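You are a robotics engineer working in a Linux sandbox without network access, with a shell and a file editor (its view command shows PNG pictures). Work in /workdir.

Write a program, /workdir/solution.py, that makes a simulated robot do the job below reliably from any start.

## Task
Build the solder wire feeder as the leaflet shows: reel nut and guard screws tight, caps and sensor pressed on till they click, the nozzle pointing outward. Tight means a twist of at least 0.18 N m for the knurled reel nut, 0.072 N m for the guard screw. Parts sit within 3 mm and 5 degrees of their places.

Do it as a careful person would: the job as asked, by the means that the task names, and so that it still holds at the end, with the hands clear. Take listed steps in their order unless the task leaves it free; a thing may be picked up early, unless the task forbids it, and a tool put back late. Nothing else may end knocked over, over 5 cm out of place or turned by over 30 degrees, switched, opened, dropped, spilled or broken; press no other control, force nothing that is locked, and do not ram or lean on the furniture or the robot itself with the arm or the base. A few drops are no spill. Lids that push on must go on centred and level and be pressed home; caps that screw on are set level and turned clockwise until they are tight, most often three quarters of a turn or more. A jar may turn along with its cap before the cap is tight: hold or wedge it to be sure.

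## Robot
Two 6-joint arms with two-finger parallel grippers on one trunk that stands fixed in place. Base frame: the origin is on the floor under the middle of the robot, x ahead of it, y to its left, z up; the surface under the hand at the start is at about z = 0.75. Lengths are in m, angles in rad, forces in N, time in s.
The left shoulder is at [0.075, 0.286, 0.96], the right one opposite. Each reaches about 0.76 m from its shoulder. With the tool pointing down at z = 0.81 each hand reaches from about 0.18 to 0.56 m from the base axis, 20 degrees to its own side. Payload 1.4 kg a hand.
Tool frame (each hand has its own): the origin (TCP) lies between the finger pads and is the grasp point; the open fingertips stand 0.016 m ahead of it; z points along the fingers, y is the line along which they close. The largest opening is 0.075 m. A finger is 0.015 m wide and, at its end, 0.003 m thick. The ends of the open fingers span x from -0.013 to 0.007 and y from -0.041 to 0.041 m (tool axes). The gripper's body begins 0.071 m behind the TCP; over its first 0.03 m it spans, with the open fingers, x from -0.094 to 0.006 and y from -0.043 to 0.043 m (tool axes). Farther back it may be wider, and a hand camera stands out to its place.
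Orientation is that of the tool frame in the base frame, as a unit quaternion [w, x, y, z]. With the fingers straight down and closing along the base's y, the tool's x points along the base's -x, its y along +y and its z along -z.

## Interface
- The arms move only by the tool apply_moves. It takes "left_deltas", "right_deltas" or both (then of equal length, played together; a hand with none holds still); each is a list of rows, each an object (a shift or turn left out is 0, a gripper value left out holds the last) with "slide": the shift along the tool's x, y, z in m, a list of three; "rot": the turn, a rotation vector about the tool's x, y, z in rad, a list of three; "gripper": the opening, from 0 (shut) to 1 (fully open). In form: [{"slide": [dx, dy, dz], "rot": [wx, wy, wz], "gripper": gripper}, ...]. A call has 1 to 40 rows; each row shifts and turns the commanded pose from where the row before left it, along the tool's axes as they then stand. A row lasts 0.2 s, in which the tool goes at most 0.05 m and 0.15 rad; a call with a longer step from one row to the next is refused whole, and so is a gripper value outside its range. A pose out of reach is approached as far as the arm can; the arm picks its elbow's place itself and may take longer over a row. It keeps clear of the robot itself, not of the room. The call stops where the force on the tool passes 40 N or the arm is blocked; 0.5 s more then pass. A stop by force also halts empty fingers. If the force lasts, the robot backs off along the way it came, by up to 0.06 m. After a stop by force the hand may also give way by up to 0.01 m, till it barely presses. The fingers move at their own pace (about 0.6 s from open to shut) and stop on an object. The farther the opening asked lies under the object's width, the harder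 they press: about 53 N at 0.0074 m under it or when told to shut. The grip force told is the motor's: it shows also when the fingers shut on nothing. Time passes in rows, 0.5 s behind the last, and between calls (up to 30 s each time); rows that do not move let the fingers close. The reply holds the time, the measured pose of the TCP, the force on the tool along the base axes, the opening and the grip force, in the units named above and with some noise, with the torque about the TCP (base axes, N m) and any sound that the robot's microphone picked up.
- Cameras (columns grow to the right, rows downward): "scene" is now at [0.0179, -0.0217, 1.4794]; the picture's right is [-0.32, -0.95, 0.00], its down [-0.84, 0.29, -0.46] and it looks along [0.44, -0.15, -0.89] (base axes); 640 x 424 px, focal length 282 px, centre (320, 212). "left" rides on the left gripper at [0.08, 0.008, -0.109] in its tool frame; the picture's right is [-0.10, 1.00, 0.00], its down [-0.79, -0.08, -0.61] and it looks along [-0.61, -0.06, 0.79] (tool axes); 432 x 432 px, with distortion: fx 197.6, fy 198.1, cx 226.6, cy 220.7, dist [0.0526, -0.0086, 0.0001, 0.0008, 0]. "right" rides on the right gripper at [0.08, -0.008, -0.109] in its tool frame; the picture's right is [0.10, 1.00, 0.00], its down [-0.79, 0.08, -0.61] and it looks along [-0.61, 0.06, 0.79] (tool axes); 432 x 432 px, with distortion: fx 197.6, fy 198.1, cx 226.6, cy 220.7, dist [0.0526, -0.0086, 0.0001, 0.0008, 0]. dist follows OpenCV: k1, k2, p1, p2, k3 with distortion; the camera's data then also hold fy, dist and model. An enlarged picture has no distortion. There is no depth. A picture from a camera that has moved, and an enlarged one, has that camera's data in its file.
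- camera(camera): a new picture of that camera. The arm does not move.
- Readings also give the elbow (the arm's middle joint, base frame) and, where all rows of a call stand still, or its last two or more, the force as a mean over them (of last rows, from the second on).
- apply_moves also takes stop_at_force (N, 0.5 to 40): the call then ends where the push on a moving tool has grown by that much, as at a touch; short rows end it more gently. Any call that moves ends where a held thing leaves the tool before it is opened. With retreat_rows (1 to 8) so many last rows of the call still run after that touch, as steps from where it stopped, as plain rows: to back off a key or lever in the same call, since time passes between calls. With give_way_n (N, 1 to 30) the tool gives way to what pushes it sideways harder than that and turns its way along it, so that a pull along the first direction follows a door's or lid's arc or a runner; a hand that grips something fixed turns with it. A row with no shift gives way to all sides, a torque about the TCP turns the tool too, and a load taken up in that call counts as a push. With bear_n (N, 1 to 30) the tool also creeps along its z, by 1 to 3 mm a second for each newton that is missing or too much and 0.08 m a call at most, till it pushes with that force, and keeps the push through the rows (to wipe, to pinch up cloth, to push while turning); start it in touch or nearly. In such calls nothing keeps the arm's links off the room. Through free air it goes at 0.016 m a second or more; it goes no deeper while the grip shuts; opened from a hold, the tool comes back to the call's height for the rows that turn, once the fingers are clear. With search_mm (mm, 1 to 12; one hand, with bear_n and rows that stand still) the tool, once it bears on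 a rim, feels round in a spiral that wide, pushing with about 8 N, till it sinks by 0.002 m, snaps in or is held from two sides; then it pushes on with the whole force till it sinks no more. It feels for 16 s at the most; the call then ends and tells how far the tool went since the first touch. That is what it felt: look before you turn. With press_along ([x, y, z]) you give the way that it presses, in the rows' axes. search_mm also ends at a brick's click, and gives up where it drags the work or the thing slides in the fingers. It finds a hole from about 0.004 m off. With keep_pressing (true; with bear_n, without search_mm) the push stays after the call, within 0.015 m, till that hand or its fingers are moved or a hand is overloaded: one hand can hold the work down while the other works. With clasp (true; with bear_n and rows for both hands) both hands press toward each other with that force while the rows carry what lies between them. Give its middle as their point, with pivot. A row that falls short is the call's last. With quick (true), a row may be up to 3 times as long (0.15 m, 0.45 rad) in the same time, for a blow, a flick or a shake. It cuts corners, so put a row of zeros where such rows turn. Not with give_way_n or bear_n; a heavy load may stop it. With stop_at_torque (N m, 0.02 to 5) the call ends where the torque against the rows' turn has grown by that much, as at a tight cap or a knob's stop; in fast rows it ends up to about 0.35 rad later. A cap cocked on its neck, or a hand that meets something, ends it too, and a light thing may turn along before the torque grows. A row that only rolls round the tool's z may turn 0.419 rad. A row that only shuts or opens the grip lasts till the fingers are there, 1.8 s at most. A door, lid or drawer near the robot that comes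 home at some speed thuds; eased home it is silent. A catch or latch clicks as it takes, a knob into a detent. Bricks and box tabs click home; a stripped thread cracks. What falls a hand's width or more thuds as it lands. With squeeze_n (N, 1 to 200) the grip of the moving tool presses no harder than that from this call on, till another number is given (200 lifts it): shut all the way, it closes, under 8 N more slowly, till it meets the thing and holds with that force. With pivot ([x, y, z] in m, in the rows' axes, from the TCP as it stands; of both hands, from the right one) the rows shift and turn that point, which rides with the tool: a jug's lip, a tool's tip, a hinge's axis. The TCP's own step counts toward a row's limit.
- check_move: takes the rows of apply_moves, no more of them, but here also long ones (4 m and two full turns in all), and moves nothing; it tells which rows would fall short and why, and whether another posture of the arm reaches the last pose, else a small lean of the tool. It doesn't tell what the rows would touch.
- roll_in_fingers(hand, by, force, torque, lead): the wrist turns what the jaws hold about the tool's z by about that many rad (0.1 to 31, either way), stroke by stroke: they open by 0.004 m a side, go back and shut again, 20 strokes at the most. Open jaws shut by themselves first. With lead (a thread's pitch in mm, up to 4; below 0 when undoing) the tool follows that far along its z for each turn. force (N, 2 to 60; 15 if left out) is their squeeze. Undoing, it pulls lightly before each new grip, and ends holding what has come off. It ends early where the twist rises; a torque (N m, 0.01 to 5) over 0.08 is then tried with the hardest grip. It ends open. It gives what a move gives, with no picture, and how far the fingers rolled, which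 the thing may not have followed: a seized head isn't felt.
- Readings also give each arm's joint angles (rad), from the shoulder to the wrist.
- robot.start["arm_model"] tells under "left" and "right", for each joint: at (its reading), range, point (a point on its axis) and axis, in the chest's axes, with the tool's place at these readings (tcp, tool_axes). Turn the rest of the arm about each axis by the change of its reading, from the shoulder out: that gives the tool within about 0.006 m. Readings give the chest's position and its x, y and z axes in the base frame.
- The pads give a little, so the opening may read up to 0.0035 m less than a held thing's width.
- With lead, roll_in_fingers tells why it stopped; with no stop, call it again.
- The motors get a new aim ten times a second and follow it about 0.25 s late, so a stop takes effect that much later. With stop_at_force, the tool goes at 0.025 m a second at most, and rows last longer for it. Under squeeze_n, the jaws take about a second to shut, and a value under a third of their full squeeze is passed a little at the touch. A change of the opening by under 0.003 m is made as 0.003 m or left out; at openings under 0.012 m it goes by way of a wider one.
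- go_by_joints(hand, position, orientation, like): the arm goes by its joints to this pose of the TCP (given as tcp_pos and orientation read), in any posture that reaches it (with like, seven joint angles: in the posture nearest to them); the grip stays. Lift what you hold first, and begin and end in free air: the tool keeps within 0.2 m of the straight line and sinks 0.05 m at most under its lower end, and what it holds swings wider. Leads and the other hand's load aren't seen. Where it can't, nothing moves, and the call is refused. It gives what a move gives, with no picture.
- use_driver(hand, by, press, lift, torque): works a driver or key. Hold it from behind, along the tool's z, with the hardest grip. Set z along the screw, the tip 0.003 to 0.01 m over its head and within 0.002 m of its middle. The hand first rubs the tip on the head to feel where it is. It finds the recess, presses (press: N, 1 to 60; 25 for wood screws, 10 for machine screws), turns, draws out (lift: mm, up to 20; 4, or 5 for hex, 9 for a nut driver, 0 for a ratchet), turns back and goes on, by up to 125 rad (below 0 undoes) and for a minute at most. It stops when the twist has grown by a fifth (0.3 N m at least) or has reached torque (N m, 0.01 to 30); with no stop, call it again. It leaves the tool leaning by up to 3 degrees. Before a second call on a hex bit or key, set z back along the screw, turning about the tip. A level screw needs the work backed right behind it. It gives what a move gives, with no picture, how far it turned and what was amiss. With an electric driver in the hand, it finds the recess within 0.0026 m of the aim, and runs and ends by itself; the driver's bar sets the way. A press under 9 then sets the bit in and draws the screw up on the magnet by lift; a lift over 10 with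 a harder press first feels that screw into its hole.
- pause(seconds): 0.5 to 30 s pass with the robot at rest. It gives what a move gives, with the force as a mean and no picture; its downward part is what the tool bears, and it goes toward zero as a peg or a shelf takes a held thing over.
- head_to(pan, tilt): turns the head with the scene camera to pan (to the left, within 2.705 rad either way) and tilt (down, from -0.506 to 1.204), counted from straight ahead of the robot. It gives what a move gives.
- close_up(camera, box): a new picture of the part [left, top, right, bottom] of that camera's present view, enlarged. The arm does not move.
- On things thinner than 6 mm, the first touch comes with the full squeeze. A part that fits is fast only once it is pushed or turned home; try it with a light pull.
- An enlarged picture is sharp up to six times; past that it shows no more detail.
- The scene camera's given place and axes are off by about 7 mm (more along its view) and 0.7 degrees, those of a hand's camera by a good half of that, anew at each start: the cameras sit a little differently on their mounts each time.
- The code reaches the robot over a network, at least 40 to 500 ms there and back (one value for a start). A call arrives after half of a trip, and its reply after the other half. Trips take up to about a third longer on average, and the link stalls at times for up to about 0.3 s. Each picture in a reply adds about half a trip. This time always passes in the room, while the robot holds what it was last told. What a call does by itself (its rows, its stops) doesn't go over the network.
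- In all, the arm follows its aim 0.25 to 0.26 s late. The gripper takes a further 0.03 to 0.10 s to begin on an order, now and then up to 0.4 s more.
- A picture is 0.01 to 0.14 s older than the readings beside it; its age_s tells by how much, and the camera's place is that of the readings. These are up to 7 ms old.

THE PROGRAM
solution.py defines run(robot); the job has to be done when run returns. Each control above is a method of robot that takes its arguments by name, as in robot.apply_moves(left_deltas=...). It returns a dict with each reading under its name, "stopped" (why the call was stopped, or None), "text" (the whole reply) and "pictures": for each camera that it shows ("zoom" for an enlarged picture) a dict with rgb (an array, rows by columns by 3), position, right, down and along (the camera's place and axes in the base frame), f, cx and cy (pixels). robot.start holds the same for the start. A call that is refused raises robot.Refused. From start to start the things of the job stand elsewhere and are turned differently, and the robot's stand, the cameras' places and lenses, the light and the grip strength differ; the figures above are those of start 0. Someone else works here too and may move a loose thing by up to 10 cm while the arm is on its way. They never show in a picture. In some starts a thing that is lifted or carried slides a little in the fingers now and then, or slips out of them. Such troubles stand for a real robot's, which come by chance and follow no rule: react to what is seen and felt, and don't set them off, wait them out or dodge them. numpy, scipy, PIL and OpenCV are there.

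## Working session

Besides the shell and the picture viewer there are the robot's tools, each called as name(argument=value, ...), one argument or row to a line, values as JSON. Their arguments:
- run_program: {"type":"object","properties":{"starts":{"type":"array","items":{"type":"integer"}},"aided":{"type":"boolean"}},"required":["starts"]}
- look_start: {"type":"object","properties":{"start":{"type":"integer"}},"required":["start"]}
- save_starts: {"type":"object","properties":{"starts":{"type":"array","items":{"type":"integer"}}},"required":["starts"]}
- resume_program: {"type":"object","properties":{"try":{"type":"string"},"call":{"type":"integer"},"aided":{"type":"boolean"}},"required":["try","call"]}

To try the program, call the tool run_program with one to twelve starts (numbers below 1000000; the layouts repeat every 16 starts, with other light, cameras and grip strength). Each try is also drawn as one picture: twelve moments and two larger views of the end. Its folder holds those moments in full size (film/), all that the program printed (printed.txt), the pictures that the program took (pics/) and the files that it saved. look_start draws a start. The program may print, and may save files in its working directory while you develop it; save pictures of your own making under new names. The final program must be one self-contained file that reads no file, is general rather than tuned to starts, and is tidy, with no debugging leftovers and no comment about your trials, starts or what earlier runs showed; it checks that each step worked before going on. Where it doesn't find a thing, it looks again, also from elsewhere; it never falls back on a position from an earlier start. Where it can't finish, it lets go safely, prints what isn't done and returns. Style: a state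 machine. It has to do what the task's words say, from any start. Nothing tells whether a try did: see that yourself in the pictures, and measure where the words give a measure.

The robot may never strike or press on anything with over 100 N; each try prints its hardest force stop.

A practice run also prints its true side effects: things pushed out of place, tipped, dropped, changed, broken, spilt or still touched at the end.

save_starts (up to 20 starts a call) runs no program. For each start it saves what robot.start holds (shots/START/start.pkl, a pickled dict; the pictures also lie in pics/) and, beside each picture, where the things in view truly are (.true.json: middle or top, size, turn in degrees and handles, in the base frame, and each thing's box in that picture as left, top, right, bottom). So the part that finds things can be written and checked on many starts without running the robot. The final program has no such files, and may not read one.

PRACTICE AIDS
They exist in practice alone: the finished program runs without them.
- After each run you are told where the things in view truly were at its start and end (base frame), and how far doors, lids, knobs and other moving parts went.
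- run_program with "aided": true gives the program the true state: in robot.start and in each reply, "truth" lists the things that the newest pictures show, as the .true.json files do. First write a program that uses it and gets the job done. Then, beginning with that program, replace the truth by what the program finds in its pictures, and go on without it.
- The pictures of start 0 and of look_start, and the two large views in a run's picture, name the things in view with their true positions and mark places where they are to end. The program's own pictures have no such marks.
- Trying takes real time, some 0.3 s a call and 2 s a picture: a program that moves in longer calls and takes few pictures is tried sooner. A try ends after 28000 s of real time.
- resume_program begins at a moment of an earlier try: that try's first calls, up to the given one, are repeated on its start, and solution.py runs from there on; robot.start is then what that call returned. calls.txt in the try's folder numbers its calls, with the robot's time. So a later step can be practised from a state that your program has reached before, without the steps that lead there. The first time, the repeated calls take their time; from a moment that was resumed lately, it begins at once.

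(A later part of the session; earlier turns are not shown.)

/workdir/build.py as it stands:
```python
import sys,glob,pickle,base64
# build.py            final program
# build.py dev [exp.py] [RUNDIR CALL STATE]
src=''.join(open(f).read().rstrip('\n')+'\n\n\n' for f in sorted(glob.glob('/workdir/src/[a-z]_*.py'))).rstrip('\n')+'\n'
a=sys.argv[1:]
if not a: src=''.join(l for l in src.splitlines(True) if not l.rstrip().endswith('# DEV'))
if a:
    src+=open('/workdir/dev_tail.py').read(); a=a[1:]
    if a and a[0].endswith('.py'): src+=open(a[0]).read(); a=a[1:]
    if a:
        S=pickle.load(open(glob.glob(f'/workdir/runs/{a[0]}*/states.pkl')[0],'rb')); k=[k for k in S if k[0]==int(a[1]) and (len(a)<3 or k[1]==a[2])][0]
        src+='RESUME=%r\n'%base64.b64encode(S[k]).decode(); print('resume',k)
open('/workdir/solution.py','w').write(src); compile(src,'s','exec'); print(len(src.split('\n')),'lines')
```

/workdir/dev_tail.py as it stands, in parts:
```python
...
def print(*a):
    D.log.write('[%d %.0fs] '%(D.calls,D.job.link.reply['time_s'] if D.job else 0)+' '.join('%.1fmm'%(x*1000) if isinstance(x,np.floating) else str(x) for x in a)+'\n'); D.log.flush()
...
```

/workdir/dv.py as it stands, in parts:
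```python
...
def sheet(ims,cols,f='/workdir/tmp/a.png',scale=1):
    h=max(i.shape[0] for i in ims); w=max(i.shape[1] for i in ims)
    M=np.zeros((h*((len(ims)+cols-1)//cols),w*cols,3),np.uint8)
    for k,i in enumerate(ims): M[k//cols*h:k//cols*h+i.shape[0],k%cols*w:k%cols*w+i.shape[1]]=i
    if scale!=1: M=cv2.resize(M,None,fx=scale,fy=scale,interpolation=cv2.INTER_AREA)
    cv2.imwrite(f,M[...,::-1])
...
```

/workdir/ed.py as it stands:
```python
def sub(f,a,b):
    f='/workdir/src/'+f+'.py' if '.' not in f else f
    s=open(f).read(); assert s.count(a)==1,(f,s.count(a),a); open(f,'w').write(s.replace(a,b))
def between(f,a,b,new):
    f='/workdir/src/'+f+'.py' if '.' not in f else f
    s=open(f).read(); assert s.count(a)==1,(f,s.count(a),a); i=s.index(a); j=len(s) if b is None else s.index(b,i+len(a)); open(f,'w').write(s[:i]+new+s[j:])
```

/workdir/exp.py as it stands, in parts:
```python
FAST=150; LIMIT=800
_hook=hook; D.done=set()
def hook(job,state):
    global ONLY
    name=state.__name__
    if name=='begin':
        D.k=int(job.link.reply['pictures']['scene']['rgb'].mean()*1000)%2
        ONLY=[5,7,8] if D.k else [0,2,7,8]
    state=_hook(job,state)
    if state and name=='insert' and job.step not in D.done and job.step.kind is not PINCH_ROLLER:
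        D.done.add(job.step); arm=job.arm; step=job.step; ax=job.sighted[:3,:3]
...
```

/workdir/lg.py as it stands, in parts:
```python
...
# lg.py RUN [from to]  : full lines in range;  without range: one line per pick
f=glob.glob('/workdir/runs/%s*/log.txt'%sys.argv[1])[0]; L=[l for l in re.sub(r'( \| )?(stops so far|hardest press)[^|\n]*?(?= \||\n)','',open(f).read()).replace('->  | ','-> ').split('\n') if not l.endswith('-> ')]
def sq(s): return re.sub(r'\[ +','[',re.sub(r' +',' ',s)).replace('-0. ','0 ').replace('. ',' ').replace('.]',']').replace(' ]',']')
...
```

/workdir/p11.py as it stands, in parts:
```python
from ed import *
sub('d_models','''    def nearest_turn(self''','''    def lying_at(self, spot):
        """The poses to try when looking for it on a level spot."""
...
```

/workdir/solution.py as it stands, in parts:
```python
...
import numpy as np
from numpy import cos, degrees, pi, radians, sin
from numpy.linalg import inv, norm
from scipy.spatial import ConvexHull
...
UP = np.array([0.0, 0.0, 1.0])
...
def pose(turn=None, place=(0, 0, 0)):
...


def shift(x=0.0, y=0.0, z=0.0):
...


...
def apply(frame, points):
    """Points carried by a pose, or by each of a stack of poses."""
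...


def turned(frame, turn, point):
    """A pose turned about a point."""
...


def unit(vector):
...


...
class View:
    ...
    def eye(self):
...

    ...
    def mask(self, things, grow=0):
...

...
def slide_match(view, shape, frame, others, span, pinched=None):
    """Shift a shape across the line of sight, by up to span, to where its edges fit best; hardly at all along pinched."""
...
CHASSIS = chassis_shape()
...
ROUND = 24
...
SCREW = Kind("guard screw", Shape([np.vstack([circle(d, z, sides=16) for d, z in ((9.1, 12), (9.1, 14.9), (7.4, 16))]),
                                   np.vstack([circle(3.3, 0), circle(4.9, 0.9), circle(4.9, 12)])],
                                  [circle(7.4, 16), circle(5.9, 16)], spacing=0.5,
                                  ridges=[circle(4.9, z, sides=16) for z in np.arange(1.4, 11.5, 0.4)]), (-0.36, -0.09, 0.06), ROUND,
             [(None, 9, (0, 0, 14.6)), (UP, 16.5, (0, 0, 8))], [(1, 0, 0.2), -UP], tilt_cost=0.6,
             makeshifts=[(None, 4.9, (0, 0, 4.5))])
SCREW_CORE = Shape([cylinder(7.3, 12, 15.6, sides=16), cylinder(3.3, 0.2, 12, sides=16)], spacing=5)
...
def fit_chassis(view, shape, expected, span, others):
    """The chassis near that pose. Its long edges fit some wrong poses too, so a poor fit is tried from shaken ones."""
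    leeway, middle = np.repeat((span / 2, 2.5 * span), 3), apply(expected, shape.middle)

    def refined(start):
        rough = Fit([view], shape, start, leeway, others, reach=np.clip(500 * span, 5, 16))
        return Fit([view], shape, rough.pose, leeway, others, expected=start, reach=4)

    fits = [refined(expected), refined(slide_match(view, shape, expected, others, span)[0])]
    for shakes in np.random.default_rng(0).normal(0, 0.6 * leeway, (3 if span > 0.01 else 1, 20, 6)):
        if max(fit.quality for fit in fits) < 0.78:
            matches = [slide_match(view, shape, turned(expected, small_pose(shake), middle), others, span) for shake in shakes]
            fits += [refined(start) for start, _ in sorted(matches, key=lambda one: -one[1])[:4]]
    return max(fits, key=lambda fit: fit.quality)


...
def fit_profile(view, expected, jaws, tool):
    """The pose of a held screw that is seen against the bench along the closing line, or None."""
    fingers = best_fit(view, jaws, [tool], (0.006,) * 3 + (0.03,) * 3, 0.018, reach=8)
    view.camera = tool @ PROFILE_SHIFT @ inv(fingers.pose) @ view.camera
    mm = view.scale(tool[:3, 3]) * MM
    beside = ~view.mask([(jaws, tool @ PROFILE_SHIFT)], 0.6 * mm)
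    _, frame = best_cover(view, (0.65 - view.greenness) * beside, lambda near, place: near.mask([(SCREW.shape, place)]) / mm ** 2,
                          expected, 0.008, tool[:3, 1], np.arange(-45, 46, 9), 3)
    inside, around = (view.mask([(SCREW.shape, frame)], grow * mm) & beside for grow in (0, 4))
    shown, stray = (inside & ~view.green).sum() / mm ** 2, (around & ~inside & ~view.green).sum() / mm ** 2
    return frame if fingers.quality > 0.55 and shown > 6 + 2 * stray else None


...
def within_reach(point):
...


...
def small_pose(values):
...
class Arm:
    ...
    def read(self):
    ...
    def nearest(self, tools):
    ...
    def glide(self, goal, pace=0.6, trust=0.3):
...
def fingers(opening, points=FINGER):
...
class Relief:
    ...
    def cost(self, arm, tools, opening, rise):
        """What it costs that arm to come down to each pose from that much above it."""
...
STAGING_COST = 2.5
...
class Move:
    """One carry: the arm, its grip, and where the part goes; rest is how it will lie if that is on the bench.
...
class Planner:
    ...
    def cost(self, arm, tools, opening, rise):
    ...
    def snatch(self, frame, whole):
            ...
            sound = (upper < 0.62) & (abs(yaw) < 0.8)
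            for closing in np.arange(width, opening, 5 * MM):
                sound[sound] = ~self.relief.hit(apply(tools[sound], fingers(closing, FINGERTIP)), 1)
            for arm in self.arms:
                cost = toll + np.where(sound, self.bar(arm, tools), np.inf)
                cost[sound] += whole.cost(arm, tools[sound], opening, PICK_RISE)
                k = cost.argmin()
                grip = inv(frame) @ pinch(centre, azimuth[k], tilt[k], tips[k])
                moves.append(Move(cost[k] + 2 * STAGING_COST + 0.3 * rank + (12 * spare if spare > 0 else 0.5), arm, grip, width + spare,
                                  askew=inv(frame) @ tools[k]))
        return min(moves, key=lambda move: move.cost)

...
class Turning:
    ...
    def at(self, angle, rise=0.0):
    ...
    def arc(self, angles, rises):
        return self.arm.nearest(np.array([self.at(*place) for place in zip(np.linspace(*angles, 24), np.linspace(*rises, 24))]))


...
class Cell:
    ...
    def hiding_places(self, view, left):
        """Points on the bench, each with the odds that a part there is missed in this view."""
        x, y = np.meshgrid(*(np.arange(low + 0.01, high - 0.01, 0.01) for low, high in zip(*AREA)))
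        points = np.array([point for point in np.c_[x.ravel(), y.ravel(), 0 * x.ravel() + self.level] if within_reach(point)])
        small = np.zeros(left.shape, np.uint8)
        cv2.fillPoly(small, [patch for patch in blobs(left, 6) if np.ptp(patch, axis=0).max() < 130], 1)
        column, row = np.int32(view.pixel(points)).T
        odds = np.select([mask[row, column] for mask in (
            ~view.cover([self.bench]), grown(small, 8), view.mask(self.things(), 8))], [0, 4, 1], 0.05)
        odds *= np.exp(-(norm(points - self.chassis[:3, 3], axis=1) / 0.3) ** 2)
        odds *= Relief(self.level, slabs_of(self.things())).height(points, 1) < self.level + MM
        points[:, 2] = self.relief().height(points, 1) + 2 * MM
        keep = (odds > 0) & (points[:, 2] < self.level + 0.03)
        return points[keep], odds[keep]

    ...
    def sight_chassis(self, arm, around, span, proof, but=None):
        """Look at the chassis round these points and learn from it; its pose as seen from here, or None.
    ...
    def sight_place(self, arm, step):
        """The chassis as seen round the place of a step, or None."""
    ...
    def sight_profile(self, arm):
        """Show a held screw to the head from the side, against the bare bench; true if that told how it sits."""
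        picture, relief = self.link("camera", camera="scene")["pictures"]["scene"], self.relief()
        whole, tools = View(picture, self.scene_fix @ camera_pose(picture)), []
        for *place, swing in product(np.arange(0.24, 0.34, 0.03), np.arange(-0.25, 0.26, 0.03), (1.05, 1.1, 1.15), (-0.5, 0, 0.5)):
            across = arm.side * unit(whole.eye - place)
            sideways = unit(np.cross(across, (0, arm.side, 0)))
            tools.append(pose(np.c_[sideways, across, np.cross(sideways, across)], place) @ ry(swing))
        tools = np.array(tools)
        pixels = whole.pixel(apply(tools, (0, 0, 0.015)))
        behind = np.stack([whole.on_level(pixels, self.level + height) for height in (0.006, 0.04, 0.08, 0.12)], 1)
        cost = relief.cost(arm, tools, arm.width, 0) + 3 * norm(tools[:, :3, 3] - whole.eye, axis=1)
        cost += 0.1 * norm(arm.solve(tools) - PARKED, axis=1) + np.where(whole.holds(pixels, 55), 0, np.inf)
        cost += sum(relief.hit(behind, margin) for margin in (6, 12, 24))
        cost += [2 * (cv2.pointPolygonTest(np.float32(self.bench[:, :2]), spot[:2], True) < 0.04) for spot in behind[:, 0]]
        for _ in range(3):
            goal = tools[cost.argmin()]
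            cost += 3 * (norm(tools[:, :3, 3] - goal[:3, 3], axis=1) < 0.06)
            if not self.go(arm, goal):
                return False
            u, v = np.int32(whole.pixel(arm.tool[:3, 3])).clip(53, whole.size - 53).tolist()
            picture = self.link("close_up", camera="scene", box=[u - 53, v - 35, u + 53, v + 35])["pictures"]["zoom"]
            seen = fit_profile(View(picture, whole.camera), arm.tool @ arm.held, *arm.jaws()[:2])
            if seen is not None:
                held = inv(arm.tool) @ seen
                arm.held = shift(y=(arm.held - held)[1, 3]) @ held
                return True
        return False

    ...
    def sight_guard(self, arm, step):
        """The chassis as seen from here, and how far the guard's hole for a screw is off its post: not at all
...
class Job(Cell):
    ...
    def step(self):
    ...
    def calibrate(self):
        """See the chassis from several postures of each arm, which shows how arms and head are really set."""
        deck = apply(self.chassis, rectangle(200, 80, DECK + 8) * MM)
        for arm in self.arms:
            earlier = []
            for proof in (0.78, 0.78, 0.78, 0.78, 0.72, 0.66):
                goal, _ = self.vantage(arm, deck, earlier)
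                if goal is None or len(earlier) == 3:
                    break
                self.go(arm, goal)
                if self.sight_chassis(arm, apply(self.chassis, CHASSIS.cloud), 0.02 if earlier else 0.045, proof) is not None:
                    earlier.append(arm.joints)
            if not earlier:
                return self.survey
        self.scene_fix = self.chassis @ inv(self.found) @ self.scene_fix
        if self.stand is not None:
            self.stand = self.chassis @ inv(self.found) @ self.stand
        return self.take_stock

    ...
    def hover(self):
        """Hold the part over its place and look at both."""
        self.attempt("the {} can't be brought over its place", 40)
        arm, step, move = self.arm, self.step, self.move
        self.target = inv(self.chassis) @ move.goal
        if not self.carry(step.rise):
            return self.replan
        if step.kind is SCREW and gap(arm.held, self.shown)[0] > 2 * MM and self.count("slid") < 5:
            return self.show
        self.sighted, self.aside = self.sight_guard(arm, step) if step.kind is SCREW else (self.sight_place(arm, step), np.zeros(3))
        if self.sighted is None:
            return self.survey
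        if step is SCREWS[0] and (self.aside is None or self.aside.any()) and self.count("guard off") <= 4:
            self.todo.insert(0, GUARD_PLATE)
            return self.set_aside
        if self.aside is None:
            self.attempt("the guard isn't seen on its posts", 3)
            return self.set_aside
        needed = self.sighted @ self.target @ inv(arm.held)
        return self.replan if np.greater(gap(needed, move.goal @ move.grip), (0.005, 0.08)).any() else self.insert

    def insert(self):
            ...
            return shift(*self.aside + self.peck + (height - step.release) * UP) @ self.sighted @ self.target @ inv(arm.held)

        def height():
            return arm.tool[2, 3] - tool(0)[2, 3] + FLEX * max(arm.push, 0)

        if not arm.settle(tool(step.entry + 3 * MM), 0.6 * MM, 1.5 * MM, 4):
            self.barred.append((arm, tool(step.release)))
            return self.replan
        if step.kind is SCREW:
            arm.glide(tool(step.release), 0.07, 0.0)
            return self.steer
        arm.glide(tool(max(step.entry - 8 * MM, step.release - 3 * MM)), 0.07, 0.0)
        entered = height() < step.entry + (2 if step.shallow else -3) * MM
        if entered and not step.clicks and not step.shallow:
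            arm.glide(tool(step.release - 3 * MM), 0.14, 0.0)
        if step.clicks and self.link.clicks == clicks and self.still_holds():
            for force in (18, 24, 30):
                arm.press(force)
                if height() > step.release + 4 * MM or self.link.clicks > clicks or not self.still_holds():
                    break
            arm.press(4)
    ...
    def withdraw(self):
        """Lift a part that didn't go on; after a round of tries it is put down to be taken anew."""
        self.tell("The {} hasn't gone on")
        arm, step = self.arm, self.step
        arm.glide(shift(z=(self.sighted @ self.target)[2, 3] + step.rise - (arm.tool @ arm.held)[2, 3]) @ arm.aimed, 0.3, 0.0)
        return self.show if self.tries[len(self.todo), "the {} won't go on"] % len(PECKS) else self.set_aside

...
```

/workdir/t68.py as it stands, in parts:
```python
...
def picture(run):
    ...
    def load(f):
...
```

```bash
cd /workdir && export OMP_NUM_THREADS=1 && cat > p72.py <<'E'
from ed import *
sub('a_geom','from numpy import cos, degrees, pi, radians, sin\n','from numpy import cos, pi, radians, sin\nfrom numpy import degrees  # DEV\n')
sub('d_models','''np.arange(1.4, 11.5, 0.4)]), (-0.36, -0.09, 0.06), ROUND,
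             [(None, 9, (0, 0, 14.6)), (UP, 16.5, (0, 0, 8))], [(1, 0, 0.2), -UP], tilt_cost=0.6,
             makeshifts=''','''np.arange(1.4, 11.5, 0.4)]),
             (-0.36, -0.09, 0.06), ROUND, [(None, 9, (0, 0, 14.6)), (UP, 16.5, (0, 0, 8))], [(1, 0, 0.2), -UP],
             tilt_cost=0.6, makeshifts=''')
sub('e_find','''            matches = [slide_match(view, shape, turned(expected, small_pose(shake), middle), others, span) for shake in shakes]
''','''            shaken = [turned(expected, small_pose(shake), middle) for shake in shakes]
            matches = [slide_match(view, shape, frame, others, span) for frame in shaken]
''')
sub('e_find','''(0.65 - view.greenness) * beside, lambda near, place: near.mask([(SCREW.shape, place)]) / mm ** 2,
''','''(0.65 - view.greenness) * beside,
                          lambda near, place: near.mask([(SCREW.shape, place)]) / mm ** 2,
''')
sub('h_plan','''                moves.append(Move(cost[k] + 2 * STAGING_COST + 0.3 * rank + (12 * spare if spare > 0 else 0.5), arm, grip, width + spare,
                                  askew=inv(frame) @ tools[k]))
''','''                total = cost[k] + 2 * STAGING_COST + 0.3 * rank + (12 * spare if spare > 0 else 0.5)
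                moves.append(Move(total, arm, grip, width + spare, askew=inv(frame) @ tools[k]))
''')
sub('h_plan','''        return self.arm.nearest(np.array([self.at(*place) for place in zip(np.linspace(*angles, 24), np.linspace(*rises, 24))]))
''','''        places = zip(np.linspace(*angles, 24), np.linspace(*rises, 24))
        return self.arm.nearest(np.array([self.at(*place) for place in places]))
''')
sub('i_cell','''        points = np.array([point for point in np.c_[x.ravel(), y.ravel(), 0 * x.ravel() + self.level] if within_reach(point)])
''','''        points = np.array(list(filter(within_reach, np.c_[x.ravel(), y.ravel(), 0 * x.ravel() + self.level])))
''')
sub('i_cell','''        for *place, swing in product(np.arange(0.24, 0.34, 0.03), np.arange(-0.25, 0.26, 0.03), (1.05, 1.1, 1.15), (-0.5, 0, 0.5)):
''','''        places = product(np.arange(0.24, 0.34, 0.03), np.arange(-0.25, 0.26, 0.03), (1.05, 1.1, 1.15))
        for place, swing in product(places, (-0.5, 0, 0.5)):
''')
sub('j_job','''                if self.sight_chassis(arm, apply(self.chassis, CHASSIS.cloud), 0.02 if earlier else 0.045, proof) is not None:
''','''                span = 0.02 if earlier else 0.045
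                if self.sight_chassis(arm, apply(self.chassis, CHASSIS.cloud), span, proof) is not None:
''')
sub('j_job','''        self.sighted, self.aside = self.sight_guard(arm, step) if step.kind is SCREW else (self.sight_place(arm, step), np.zeros(3))
''','''        if step.kind is SCREW:
            self.sighted, self.aside = self.sight_guard(arm, step)
        else:
            self.sighted, self.aside = self.sight_place(arm, step), np.zeros(3)
''')
sub('j_job','''        arm, step = self.arm, self.step
        arm.glide(shift(z=(self.sighted @ self.target)[2, 3] + step.rise - (arm.tool @ arm.held)[2, 3]) @ arm.aimed, 0.3, 0.0)
''','''        arm, height = self.arm, (self.sighted @ self.target)[2, 3] + self.step.rise
        arm.glide(shift(z=height - (arm.tool @ arm.held)[2, 3]) @ arm.aimed, 0.3, 0.0)
''')
E
PYTHONPATH=. python p72.py && python build.py && head -12 solution.py && grep -n "print(" solution.py && python - <<'E'
import importlib.util,numpy as np
s=importlib.util.spec_from_file_location('s','/workdir/solution.py'); m=importlib.util.module_from_spec(s); s.loader.exec_module(m)
print(m.unit(np.array([0.,0,1.5])-(0.1,0.2,0.3)), m.pose(np.eye(3),(0.1,0.2,0.3))[:3,3])
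E
cp -r src tmp/src_043; cp solution.py tmp/solution_043.py
```

```text
2459 lines
from collections import Counter
from copy import copy
from functools import cached_property, lru_cache, partial
from itertools import product

import cv2
import numpy as np
from numpy import cos, pi, radians, sin
from numpy.linalg import inv, norm
from scipy.spatial import ConvexHull
from scipy.spatial.transform import Rotation

1944:        print(f"{self.link.reply['time_s']:5.0f} s  {news.format(self.step.kind.name)}.")
2449:            print(f"Stopped: {self.trouble}. Not done: {', '.join(undone)}.")
2451:            print("The feeder is built.")
[-0.08192319 -0.16384638  0.9830783 ] [0.1 0.2 0.3]
```

```bash
cd /workdir && python - <<'E'
f='src/a_geom.py'; s=open(f).read()
open(f,'w').write('''"""Builds the solder wire feeder as its leaflet shows.

The head's camera finds the chassis and the loose parts by fitting models of them to its picture. Every sight of the
chassis from a hand's camera corrects the arms' readings. Each part is picked up, set down and taken anew if its grip
doesn't suit, brought over its place, put on, checked and, if it is threaded, turned tight with the fingers.
The job itself is the state machine Job at the end of the file.
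"""

'''+s)
E
python build.py && cp solution.py tmp/solution_043.py && cp src/a_geom.py tmp/src_043/
```

```text
2467 lines
```

run_program(
  starts=[118,110,111,103],
)

```text
start 118: the program ran to its end; ended at 1151 s after 494 calls; force stops 1, the hardest at 40 N; side effects: none; picture: runs/043_start118/film.png
truly, at the start (base frame, m): feeder chassis middle [0.56, -0.227, 0.806], turned 125.0 degrees; brake disc middle [0.554, 0.08, 0.754], turned -107.0 degrees; solder wire reel middle [0.44, 0.046, 0.768], turned 127.0 degrees; reel collar middle [0.467, 0.122, 0.755], turned 167.0 degrees; drive roller middle [0.373, -0.179, 0.756], turned 31.0 degrees; pinch roller middle [0.327, -0.286, 0.756], turned -45.0 degrees; inlet guide middle [0.624, -0.033, 0.764], turned 176.0 degrees; outlet nozzle middle [0.667, 0.111, 0.764], turned 169.0 degrees; roller guard middle [0.4, -0.537, 0.754], turned 140.0 degrees; knurled reel nut middle [0.356, -0.115, 0.757], turned -168.0 degrees; roller cap middle [0.412, -0.365, 0.755], turned -82.0 degrees; roller cap middle [0.405, -0.309, 0.755], turned 14.0 degrees; wire sensor middle [0.412, -0.062, 0.758], turned 57.0 degrees; guard screw middle [0.469, -0.487, 0.753], turned 119.0 degrees; guard screw middle [0.562, -0.451, 0.753], turned 154.0 degrees; electric cross screwdriver middle [0.614, -0.42, 0.909], turned -90.0 degrees
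truly, at the end (base frame, m): feeder chassis middle [0.56, -0.227, 0.806], turned 125.0 degrees; brake disc middle [0.554, 0.08, 0.754], turned -107.0 degrees; solder wire reel middle [0.44, 0.046, 0.768], turned 127.0 degrees; reel collar middle [0.467, 0.122, 0.755], turned 167.0 degrees; inlet guide middle [0.554, -0.219, 0.802], turned 125.0 degrees; outlet nozzle middle [0.505, -0.148, 0.802], turned 124.0 degrees; roller guard middle [0.534, -0.189, 0.83], turned 124.0 degrees; knurled reel nut middle [0.356, -0.115, 0.757], turned -168.0 degrees; wire sensor middle [0.574, -0.247, 0.807], turned 125.0 degrees; guard screw middle [0.537, -0.375, 0.758], turned 59.0 degrees
truly, parts that move: electric cross screwdriver shaft turns from 0 (shut) to 360 (open) degrees: -0 at the start, -0 to -0 on the way, -0 at the end; way bar (green end pushed in: it drives in; red: o slides from -5 (shut) to 5 (open) mm: 5 at the start, 5 to 5 on the way, 5 at the end
  126 s  The pinch roller is on.
  162 s  The drive roller is on.
  209 s  The roller cap is on.
  256 s  The roller cap is on.
  326 s  The sensor is on.
  362 s  The inlet guide is on.
  402 s  The nozzle hasn't gone on.
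  418 s  The nozzle hasn't gone on.
  440 s  The nozzle is on.
  493 s  The guard is on.
  612 s  The guard screw is on.
  677 s  The grip on the guard screw didn't work out.
  717 s  The grip on the guard screw didn't work out.
  728 s  The guard screw isn't to be had where it was seen.
  799 s  The grip on the guard screw didn't work out.
  829 s  The grip on the guard screw didn't work out.
  851 s  The grip on the guard screw didn't work out.
  923 s  The grip on the guard screw didn't work out.
  967 s  The grip on the guard screw didn't work out.
  988 s  The guard screw isn't to be had where it was seen.
 1064 s  The grip on the guard screw didn't work out.
 1104 s  The grip on the guard screw didn't work out.
 1130 s  The grip on the guard screw didn't work out.
Stopped: the guard screw can't be picked up. Not done: fit the guard screw, tighten the guard screw, tighten the guard screw, fit the brake disc, fit the reel, fit the collar, fit the reel nut, tighten the reel nut.

start 110: the program ran to its end; ended at 2284 s after 946 calls; force stops 0; side effects: none; picture: runs/043_start110/film.png
truly, at the start (base frame, m): feeder chassis middle [0.526, -0.134, 0.806], turned 177.0 degrees; brake disc middle [0.608, 0.008, 0.754], turned -86.0 degrees; solder wire reel middle [0.601, 0.278, 0.768], turned -90.0 degrees; reel collar middle [0.402, 0.276, 0.755], turned 150.0 degrees; drive roller middle [0.404, -0.382, 0.756], turned -173.0 degrees; pinch roller middle [0.524, -0.409, 0.756], turned -84.0 degrees; inlet guide middle [0.447, 0.028, 0.764], turned -75.0 degrees; outlet nozzle middle [0.626, 0.111, 0.764], turned -66.0 degrees; roller guard middle [0.513, -0.513, 0.754], turned -46.0 degrees; knurled reel nut middle [0.366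, 0.031, 0.757], turned -137.0 degrees; roller cap middle [0.329, -0.203, 0.755], turned -125.0 degrees; roller cap middle [0.374, -0.304, 0.755], turned -19.0 degrees; wire sensor middle [0.444, 0.103, 0.758], turned -76.0 degrees; cross screwdriver middle [0.615, -0.403, 0.851], turned -90.0 degrees; electric cross screwdriver middle [0.614, -0.32, 0.909], turned -90.0 degrees; way bar (green end pushed in: it drives in; red: o middle [0.609, -0.32, 0.858], slid to 0.005 (shut -0.005, open 0.005)
truly, at the end (base frame, m): feeder chassis middle [0.526, -0.134, 0.806], turned 176.0 degrees; brake disc middle [0.602, -0.138, 0.802], turned -45.0 degrees; solder wire reel middle [0.601, -0.139, 0.824], turned -126.0 degrees; reel collar middle [0.602, -0.138, 0.847], turned 132.0 degrees; inlet guide middle [0.516, -0.133, 0.802], turned -4.0 degrees; outlet nozzle middle [0.431, -0.128, 0.802], turned 177.0 degrees; roller guard middle [0.48, -0.131, 0.83], turned -4.0 degrees; knurled reel nut middle [0.602, -0.138, 0.859], turned -154.0 degrees; wire sensor middle [0.55, -0.135, 0.807], turned -4.0 degrees
truly, parts that move: way bar (green end pushed in: it drives in; red: o slides from -5 (shut) to 5 (open) mm: 5 at the start, 5 to 5 on the way, 5 at the end; electric cross screwdriver shaft turns from 0 (shut) to 360 (open) degrees: -0 at the start, -0 to -0 on the way, -0 at the end
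  123 s  The pinch roller is on.
  164 s  The drive roller is on.
  203 s  The roller cap is on.
  238 s  The roller cap is on.
  322 s  The sensor is on.
  352 s  The inlet guide is on.
  392 s  The nozzle is on.
  436 s  The guard is on.
  537 s  The guard isn't in its place.
  655 s  The guard is on.
  715 s  The guard isn't in its place.
  836 s  The guard is on.
  889 s  The guard screw hasn't gone on.
  925 s  The guard screw is on.
 1007 s  The grip on the guard screw didn't work out.
 1030 s  The grip on the guard screw didn't work out.
 1047 s  The grip on the guard screw didn't work out.
 1128 s  The guard screw is on.
 1389 s  The guard screw is tight.
 1679 s  The guard screw is tight.
 1730 s  The brake disc is on.
 1806 s  The reel is on.
 1914 s  The collar is on.
 1971 s  The reel nut is on.
 2272 s  The reel nut is tight.
The feeder is built.

start 111: the program ran to its end; ended at 1862 s after 755 calls; force stops 1, the hardest at 43 N; side effects: none; picture: runs/043_start111/film.png
truly, at the start (base frame, m): feeder chassis middle [0.454, -0.034, 0.806], turned -90.0 degrees; brake disc middle [0.413, 0.32, 0.754], turned -156.0 degrees; solder wire reel middle [0.488, 0.219, 0.768], turned -16.0 degrees; reel collar middle [0.403, 0.164, 0.755], turned 115.0 degrees; drive roller middle [0.31, -0.192, 0.756], turned -165.0 degrees; pinch roller middle [0.381, -0.232, 0.756], turned 38.0 degrees; inlet guide middle [0.54, 0.285, 0.764], turned 41.0 degrees; outlet nozzle middle [0.315, -0.073, 0.764], turned 39.0 degrees; roller guard middle [0.312, -0.346, 0.754], turned 123.0 degrees; knurled reel nut middle [0.296, 0.071, 0.757], turned -43.0 degrees; roller cap middle [0.564, 0.042, 0.755], turned -45.0 degrees; wire sensor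 middle [0.268, 0.143, 0.758], turned -75.0 degrees; guard screw middle [0.413, -0.401, 0.753], turned -97.0 degrees; cross screwdriver middle [0.565, -0.353, 0.851], turned -90.0 degrees; electric cross screwdriver middle [0.564, -0.27, 0.909], turned -90.0 degrees; electric cross screwdriver shaft middle [0.565, -0.27, 0.805], turned to -0.0 degrees (shut 0.0, open 360.0)
truly, at the end (base frame, m): feeder chassis middle [0.455, -0.034, 0.806], turned -90.0 degrees; brake disc middle [0.455, 0.042, 0.802], turned 176.0 degrees; solder wire reel middle [0.454, 0.042, 0.824], turned -11.0 degrees; reel collar middle [0.455, 0.042, 0.847], turned 145.0 degrees; drive roller middle [0.467, -0.08, 0.806], turned 150.0 degrees; inlet guide middle [0.454, -0.044, 0.802], turned 90.0 degrees; outlet nozzle middle [0.454, -0.129, 0.802], turned -90.0 degrees; roller guard middle [0.454, -0.08, 0.83], turned 90.0 degrees; knurled reel nut middle [0.455, 0.042, 0.859], turned -8.0 degrees; wire sensor middle [0.455, -0.01, 0.807], turned -90.0 degrees
truly, parts that move: electric cross screwdriver shaft turns from 0 (shut) to 360 (open) degrees: -0 at the start, -0 to -0 on the way, -0 at the end; way bar (green end pushed in: it drives in; red: o slides from -5 (shut) to 5 (open) mm: 5 at the start, 5 to 5 on the way, 5 at the end
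  111 s  The pinch roller is on.
  146 s  The drive roller is on.
  191 s  The roller cap is on.
  218 s  The grip on the roller cap didn't work out.
  283 s  The roller cap is on.
  349 s  The sensor hasn't gone on.
  370 s  The sensor is on.
  404 s  The inlet guide is on.
  443 s  The nozzle is on.
  486 s  The guard is on.
  518 s  The grip on the guard screw didn't work out.
  541 s  The grip on the guard screw didn't work out.
  572 s  The grip on the guard screw didn't work out.
  639 s  The guard screw hasn't gone on.
  676 s  The guard is on.
  724 s  The guard screw hasn't gone on.
  756 s  The guard screw is on.
  878 s  The guard screw is on.
 1135 s  The guard screw is tight.
 1408 s  The guard screw is tight.
 1458 s  The brake disc is on.
 1499 s  The reel is on.
 1546 s  The collar is on.
 1607 s  The reel nut is on.
 1829 s  The reel nut is tight.
The feeder is built.

start 103: the program ran to its end; ended at 1970 s after 752 calls; force stops 0; side effects: none; picture: runs/043_start103/film.png
truly, at the start (base frame, m): feeder chassis middle [0.484, -0.067, 0.806], turned 143.0 degrees; brake disc middle [0.399, 0.215, 0.754], turned 147.0 degrees; solder wire reel middle [0.548, 0.122, 0.768], turned -58.0 degrees; drive roller middle [0.472, -0.354, 0.756], turned -90.0 degrees; pinch roller middle [0.599, -0.347, 0.756], turned -114.0 degrees; inlet guide middle [0.643, 0.015, 0.764], turned 171.0 degrees; outlet nozzle middle [0.664, -0.036, 0.764], turned 156.0 degrees; roller guard middle [0.551, -0.525, 0.754], turned 90.0 degrees; knurled reel nut middle [0.657, 0.069, 0.757], turned -7.0 degrees; roller cap middle [0.488, -0.272, 0.755], turned -101.0 degrees; roller cap middle [0.428, -0.222, 0.755], turned -150.0 degrees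; wire sensor middle [0.422, 0.127, 0.758], turned -87.0 degrees; guard screw middle [0.471, -0.222, 0.753], turned 22.0 degrees; guard screw middle [0.527, -0.354, 0.753], turned -72.0 degrees; cross screwdriver middle [0.665, -0.403, 0.851], turned -90.0 degrees; electric cross screwdriver middle [0.664, -0.32, 0.909], turned -90.0 degrees
truly, at the end (base frame, m): feeder chassis middle [0.484, -0.067, 0.806], turned 143.0 degrees; brake disc middle [0.546, -0.112, 0.802], turned 108.0 degrees; solder wire reel middle [0.545, -0.112, 0.824], turned -66.0 degrees; reel collar middle [0.545, -0.113, 0.847], turned 19.0 degrees; drive roller middle [0.44, -0.049, 0.806], turned -37.0 degrees; pinch roller middle [0.455, -0.029, 0.806], turned -77.0 degrees; inlet guide middle [0.477, -0.061, 0.802], turned 143.0 degrees; outlet nozzle middle [0.408, -0.009, 0.802], turned 143.0 degrees; roller guard middle [0.447, -0.039, 0.83], turned 143.0 degrees; knurled reel nut middle [0.545, -0.112, 0.859], turned 16.0 degrees; roller cap middle [0.44, -0.049, 0.817], turned -48.0 degrees; roller cap middle [0.455, -0.029, 0.817], turned -113.0 degrees; wire sensor middle [0.504, -0.081, 0.807], turned -37.0 degrees; guard screw middle [0.426, -0.068, 0.83], turned -73.0 degrees; guard screw middle [0.469, -0.01, 0.83], turned 172.0 degrees
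truly, parts that move: way bar (green end pushed in: it drives in; red: o slides from -5 (shut) to 5 (open) mm: 5 at the start, 5 to 5 on the way, 5 at the end; electric cross screwdriver shaft turns from 0 (shut) to 360 (open) degrees: -0 at the start, -0 to -0 on the way, -0 at the end
  130 s  The pinch roller is on.
  171 s  The drive roller is on.
  212 s  The roller cap is on.
  254 s  The roller cap is on.
  345 s  The sensor is on.
  387 s  The inlet guide is on.
  468 s  The nozzle is on.
  514 s  The guard is on.
  568 s  The guard screw hasn't gone on.
  615 s  The guard is on.
  680 s  The guard screw is on.
  746 s  The guard screw is on.
 1039 s  The guard screw is tight.
 1343 s  The guard screw is tight.
 1392 s  The brake disc is on.
 1439 s  The reel is on.
 1504 s  The collar hasn't gone on.
 1524 s  The collar hasn't gone on.
 1549 s  The collar is on.
 1656 s  The reel nut is on.
 1955 s  The reel nut is tight.
The feeder is built.
```

```bash
cd /workdir && ls runs/043_start118 runs/043_start118/film && ls runs/043_start118/pics | wc -l && awk '$2>610 && $2<720' runs/043_start118/calls.txt | tr '\n' ';'
```

```text
runs/043_start118:
calls.txt
film
film.png
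pics
printed.txt
solution.py

runs/043_start118/film:
00_0s.png
01_44s.png
02_110s.png
03_156s.png
04_224s.png
05_309s.png
06_381s.png
07_535s.png
08_713s.png
09_859s.png
10_993s.png
11_1151s.png
298
298 610.1 s apply_moves;299 611.9 s apply_moves;300 612.1 s close_up;301 625.5 s close_up;302 627.1 s close_up;303 641.0 s close_up;304 651.0 s apply_moves;305 651.2 s close_up;306 660.2 s apply_moves;307 660.4 s close_up;308 663.1 s apply_moves;309 664.6 s apply_moves;310 666.9 s apply_moves;311 668.5 s apply_moves;312 668.7 s close_up;313 671.1 s apply_moves;314 672.6 s apply_moves;315 674.2 s apply_moves;316 675.7 s apply_moves;317 676.9 s apply_moves;318 678.4 s apply_moves;319 679.5 s apply_moves;320 681.3 s apply_moves;321 691.5 s apply_moves;322 691.7 s close_up;323 701.6 s apply_moves;324 701.9 s close_up;325 704.5 s apply_moves;326 706.0 s apply_moves;327 708.4 s apply_moves;328 709.9 s apply_moves;329 710.1 s close_up;330 712.6 s apply_moves;331 714.1 s apply_moves;332 715.7 s apply_moves;333 716.8 s apply_moves;334 718.3 s apply_moves;335 719.7 s apply_moves;
```

View /workdir/runs/043_start118/film.png

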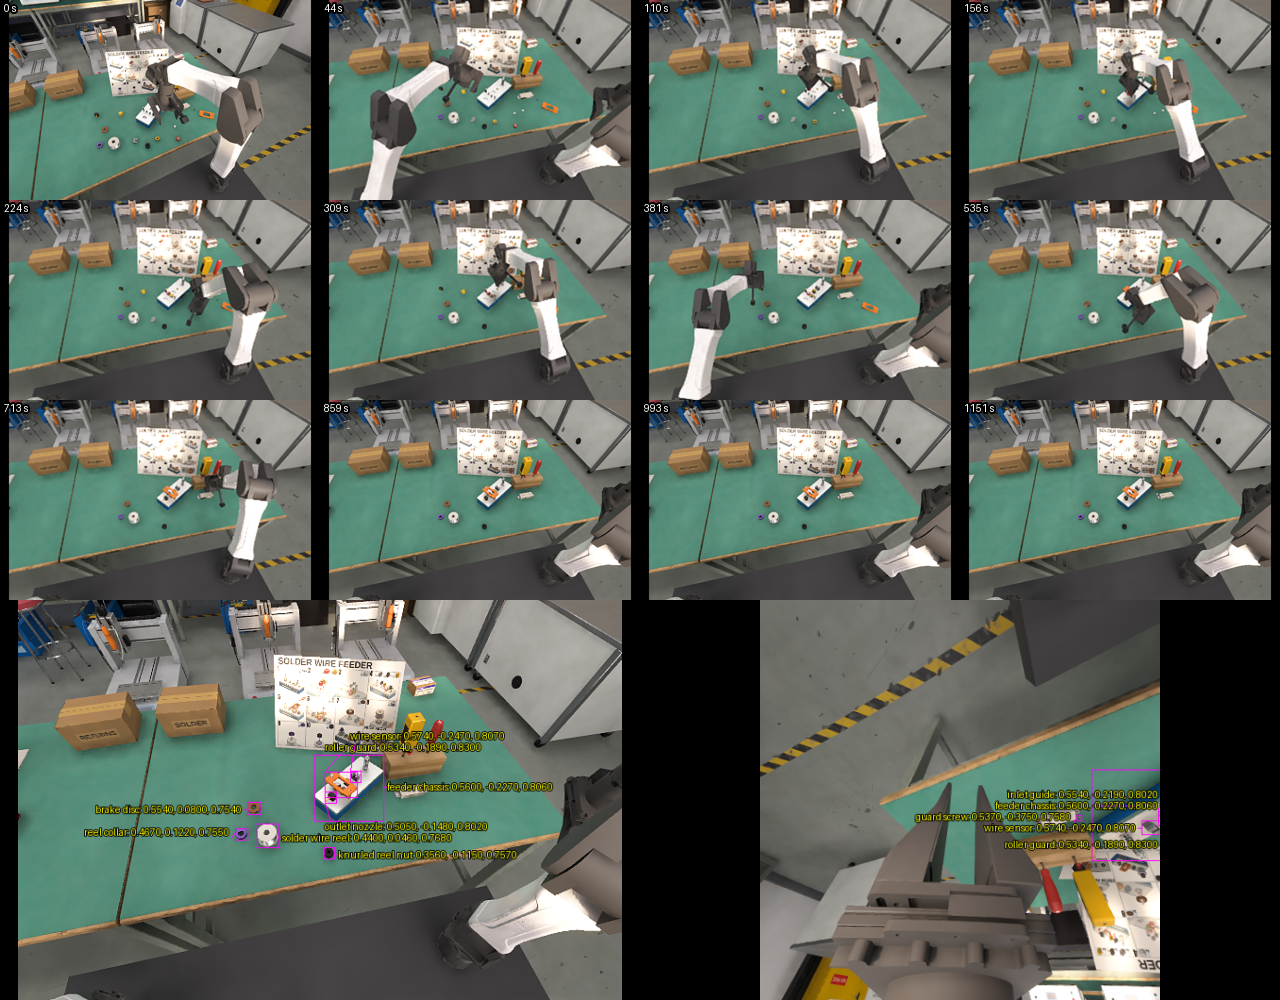

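```bash
cd /workdir && cat > t72.py <<'E'
import sys,glob,json,cv2,numpy as np,os
# t72.py RUN t0 t1 [cols scale skip] : the run's zoom pictures between two times
r=glob.glob('/workdir/runs/%s*'%sys.argv[1])[0]; t0,t1=map(float,sys.argv[2:4]); cols=int(sys.argv[4]) if sys.argv[4:] else 6; sc=float(sys.argv[5]) if sys.argv[5:] else .55
calls=[l.split() for l in open(r+'/calls.txt')]
F=sorted([f for f in glob.glob(r+'/pics/*.png') if not os.path.basename(f).startswith('000')],key=lambda f:int(os.path.basename(f).split('_')[0]))
P=[c for c in calls if c[3] in('close_up','camera')]
assert len(P)==len(F),(len(P),len(F))
ims=[]
for c,f in zip(P,F):
    if t0<=float(c[1])<=t1:
        im=cv2.imread(f)
        if im.shape[1]!=432 and not os.environ.get('ALL'): continue
        im=cv2.resize(im,(432,432*im.shape[0]//im.shape[1])); im=np.pad(im,((0,432-im.shape[0]),(0,0),(0,0)))
        cv2.putText(im,'%s %ss #%s'%(c[0],c[1][:-2],os.path.basename(f).split('_')[0]),(4,28),0,.9,(0,255,255),2); ims.append(im)
while len(ims)%cols: ims.append(0*ims[0])
M=np.vstack([np.hstack(ims[i:i+cols]) for i in range(0,len(ims),cols)])
cv2.imwrite('/workdir/tmp/%s.png'%os.environ.get('O','a'),cv2.resize(M,None,fx=sc,fy=sc,interpolation=cv2.INTER_AREA)); print(len(ims))
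E
python t72.py 043_start118 645 1140 7 .5; awk '$2>715' runs/043_start118/calls.txt | awk '{printf "%s:%d%s ",$1,$2,($4=="close_up"?"c":$4=="camera"?"C":"")}'
```

```text
35
332:715 333:716 334:718 335:719 336:721 337:728 338:728c 339:732 340:732C 341:733c 342:733c 343:733c 344:734c 345:734c 346:735c 347:735c 348:735c 349:736c 350:769 351:770c 352:776 353:776c 354:786 355:787c 356:789 357:791 358:793 359:795 360:795c 361:797 362:798 363:800 364:801 365:803 366:809 367:810c 368:817 369:817c 370:820 371:821 372:824 373:825 374:825c 375:828 376:829 377:830 378:832 379:834 380:841 381:841c 382:850 383:852 384:853 385:854 386:858 387:858C 388:859c 389:859c 390:860c 391:860c 392:860c 393:861c 394:861c 395:861c 396:862c 397:896 398:896c 399:907 400:907c 401:910 402:912 403:913 404:916 405:917 406:917c 407:920 408:921 409:922 410:924 411:925 412:927 413:934 414:934c 415:942 416:943c 417:949 418:950c 419:952 420:954 421:956 422:958 423:958c 424:960 425:962 426:963 427:965 428:966 429:968 430:973 431:975 432:986 433:988 434:988c 435:993 436:993C 437:993c 438:994c 439:994c 440:995c 441:995c 442:995c 443:996c 444:996c 445:996c 446:1030 447:1031c 448:1033 449:1033c 450:1038 451:1038c 452:1048 453:1048c 454:1051 455:1052 456:1055 457:1056 458:1057c 459:1059 460:1061 461:1062 462:1064 463:1065 464:1067 465:1068 466:1077 467:1077c 468:1088 469:1088c 470:1091 471:1092 472:1094 473:1096 474:1098 475:1098c 476:1101 477:1102 478:1103 479:1105 480:1106 481:1108 482:1116 483:1116c 484:1123 485:1124c 486:1126 487:1128 488:1130 489:1131 490:1132 491:1134 492:1146 493:1146c 494:1151 
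```

View /workdir/tmp/a.png

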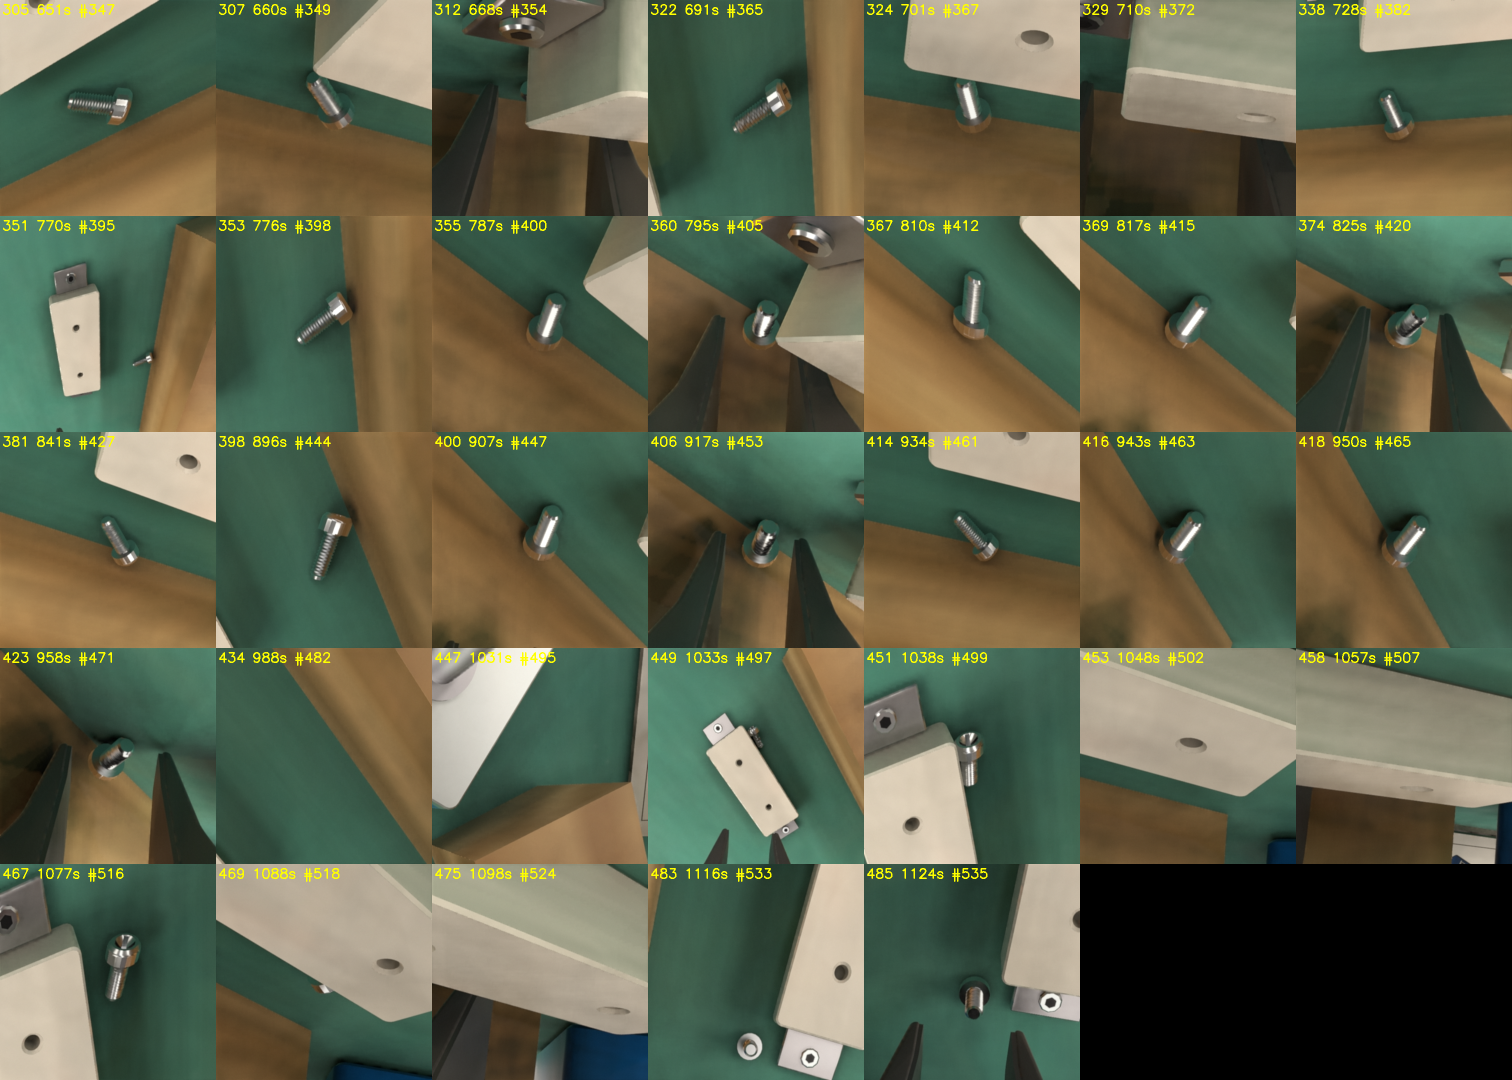

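```bash
cd /workdir && export OMP_NUM_THREADS=1 && cat > t73.py <<'E'
from dv import *
d='runs/043_start118/pics/'
ims=[]
for n in (405,420,453,471):
    p=json.load(open(d+'%d_zoom.json'%n)); im=cv2.imread(d+'%d_zoom.png'%n)
    print(n,{k:(np.round(v,4).tolist() if not isinstance(v,str) else v) for k,v in p.items() if k in('position','along','f','cx','cy','right','down')})
    im=cv2.resize(im[110:310,110:330],None,fx=3.4,fy=3.4,interpolation=cv2.INTER_CUBIC); ims.append(im[...,::-1])
sheet(ims,2)
E
python t73.py; python lg.py 036_start70 | tail -32 | cut -c1-200 | head -24
```

```text
405 {'position': [0.4436, -0.5165, 0.7904], 'right': [-0.491, 0.7713, -0.4051], 'down': [-0.0507, 0.4389, 0.8971], 'along': [0.8696, 0.461, -0.1763], 'f': 1187.5, 'cx': 255.5, 'cy': 339.2}
420 {'position': [0.471, -0.5627, 0.7879], 'right': [-0.7427, 0.6167, -0.2607], 'down': [-0.0956, 0.2876, 0.953], 'along': [0.6627, 0.7327, -0.1546], 'f': 1187.5, 'cx': 249.3, 'cy': 321.5}
453 {'position': [0.4731, -0.5599, 0.7892], 'right': [-0.7399, 0.5651, -0.365], 'down': [-0.1806, 0.3558, 0.917], 'along': [0.648, 0.7443, -0.1611], 'f': 1187.5, 'cx': 255.5, 'cy': 339.2}
471 {'position': [0.5195, -0.5935, 0.7887], 'right': [-0.9145, 0.2608, -0.3093], 'down': [-0.2528, 0.2288, 0.9401], 'along': [0.3159, 0.9379, -0.1433], 'f': 1187.5, 'cx': 261.3, 'cy': 333.4}
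184 355s inlet guide 2.7 r40>40 REPLAN@195 e[1.2 -0.1 -1.5] I e[0.1 0.3 -1.5] I seat0.72/-0.5
213 408s nozzle 3.0 l44>44 e[1 0.4 -1.6] I
236 454s guard 0.5 r10>10 e[1 0.6 -1.4] I
261 507s guard screw 3.9 r20>20 stage [368.6 -402.3]
281 549s guard screw 1.1 r-30>49 lying0.28@288 P[1.4 0.1 -2.9] e[-0.5 -0.7 0.6] I d3.0 TRUE [-0.2 0.3 5] tilt 0 yaw 7
312 599s guard screw 9.6 r44>0 SNATCH 43 lying0.24@314 lying0.11@314 DOUBT@314 SURVEY@314 ['guard screw'] S lying0.36@327 S
327 640s guard screw 9.0 r-24>0 SNATCH 16 lying0.31@329 lying0.20@329 DOUBT@329 SURVEY@329 ['guard screw'] S lying0.34@342 lying0.06@342 lying0.06@342 lying0.20@342 S
342 670s guard screw 9.1 r44>0 SNATCH 43 lying0.19@344 lying0.07@344 DOUBT@344 SURVEY@344 ['guard screw'] S lying0.39@357 lying0.02@357 lying-0.00@357 lying-0.00@357 lying-0.00@357 lying0.26@357 lying
357 701s guard screw 10.0 r44>0 SNATCH 19 lying0.48@359 lying0.47@359 lying0.40@364 lying0.14@364 MISS@364
367 726s guard screw 10.3 r42>0 SNATCH 14 lying0.53@369 lying0.25@369
369 734s guard screw 8.7 r44>0 SNATCH 35 lying0.25@371
371 744s guard screw 8.0 r44>0 SNATCH 31 lying0.49@373 lying0.19@373
373 752s guard screw 8.2 r44>0 SNATCH 28 lying0.55@375 lying0.25@375
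375 760s guard screw 9.1 r44>0 SNATCH 38 lying0.19@377 lying0.08@377 DOUBT@377 SURVEY@377 ['guard screw'] S lying0.36@390 lying0.29@390 lying0.12@390 S
390 792s guard screw 10.4 r44>0 SNATCH 29 lying0.48@392 lying0.20@392
392 803s guard screw 8.1 r44>0 SNATCH 29 lying0.56@394 lying0.25@394 lying0.21@399 lying0.11@399 MISS@399
402 825s guard screw 9.4 r43>0 SNATCH 27 lying0.55@404 lying0.24@404
404 832s guard screw 10.2 r43>0 SNATCH 16 lying0.40@406 lying0.23@406
406 839s guard screw 9.9 r-28>0 SNATCH 10 lying0.58@408 lying0.37@408
408 850s guard screw 10.0 r44>0 SNATCH 13 lying0.48@410 lying0.25@410
410 860s guard screw 9.8 r-30>0 SNATCH 10 lying0.51@412 lying0.35@412
412 872s guard screw 10.4 r44>0 SNATCH 14 lying0.50@414 lying0.26@414
414 882s guard screw 9.6 r-29>0 SNATCH 7
416 892s guard screw 10.0 r44>0 SNATCH 13 lying0.42@418 lying0.23@418
```

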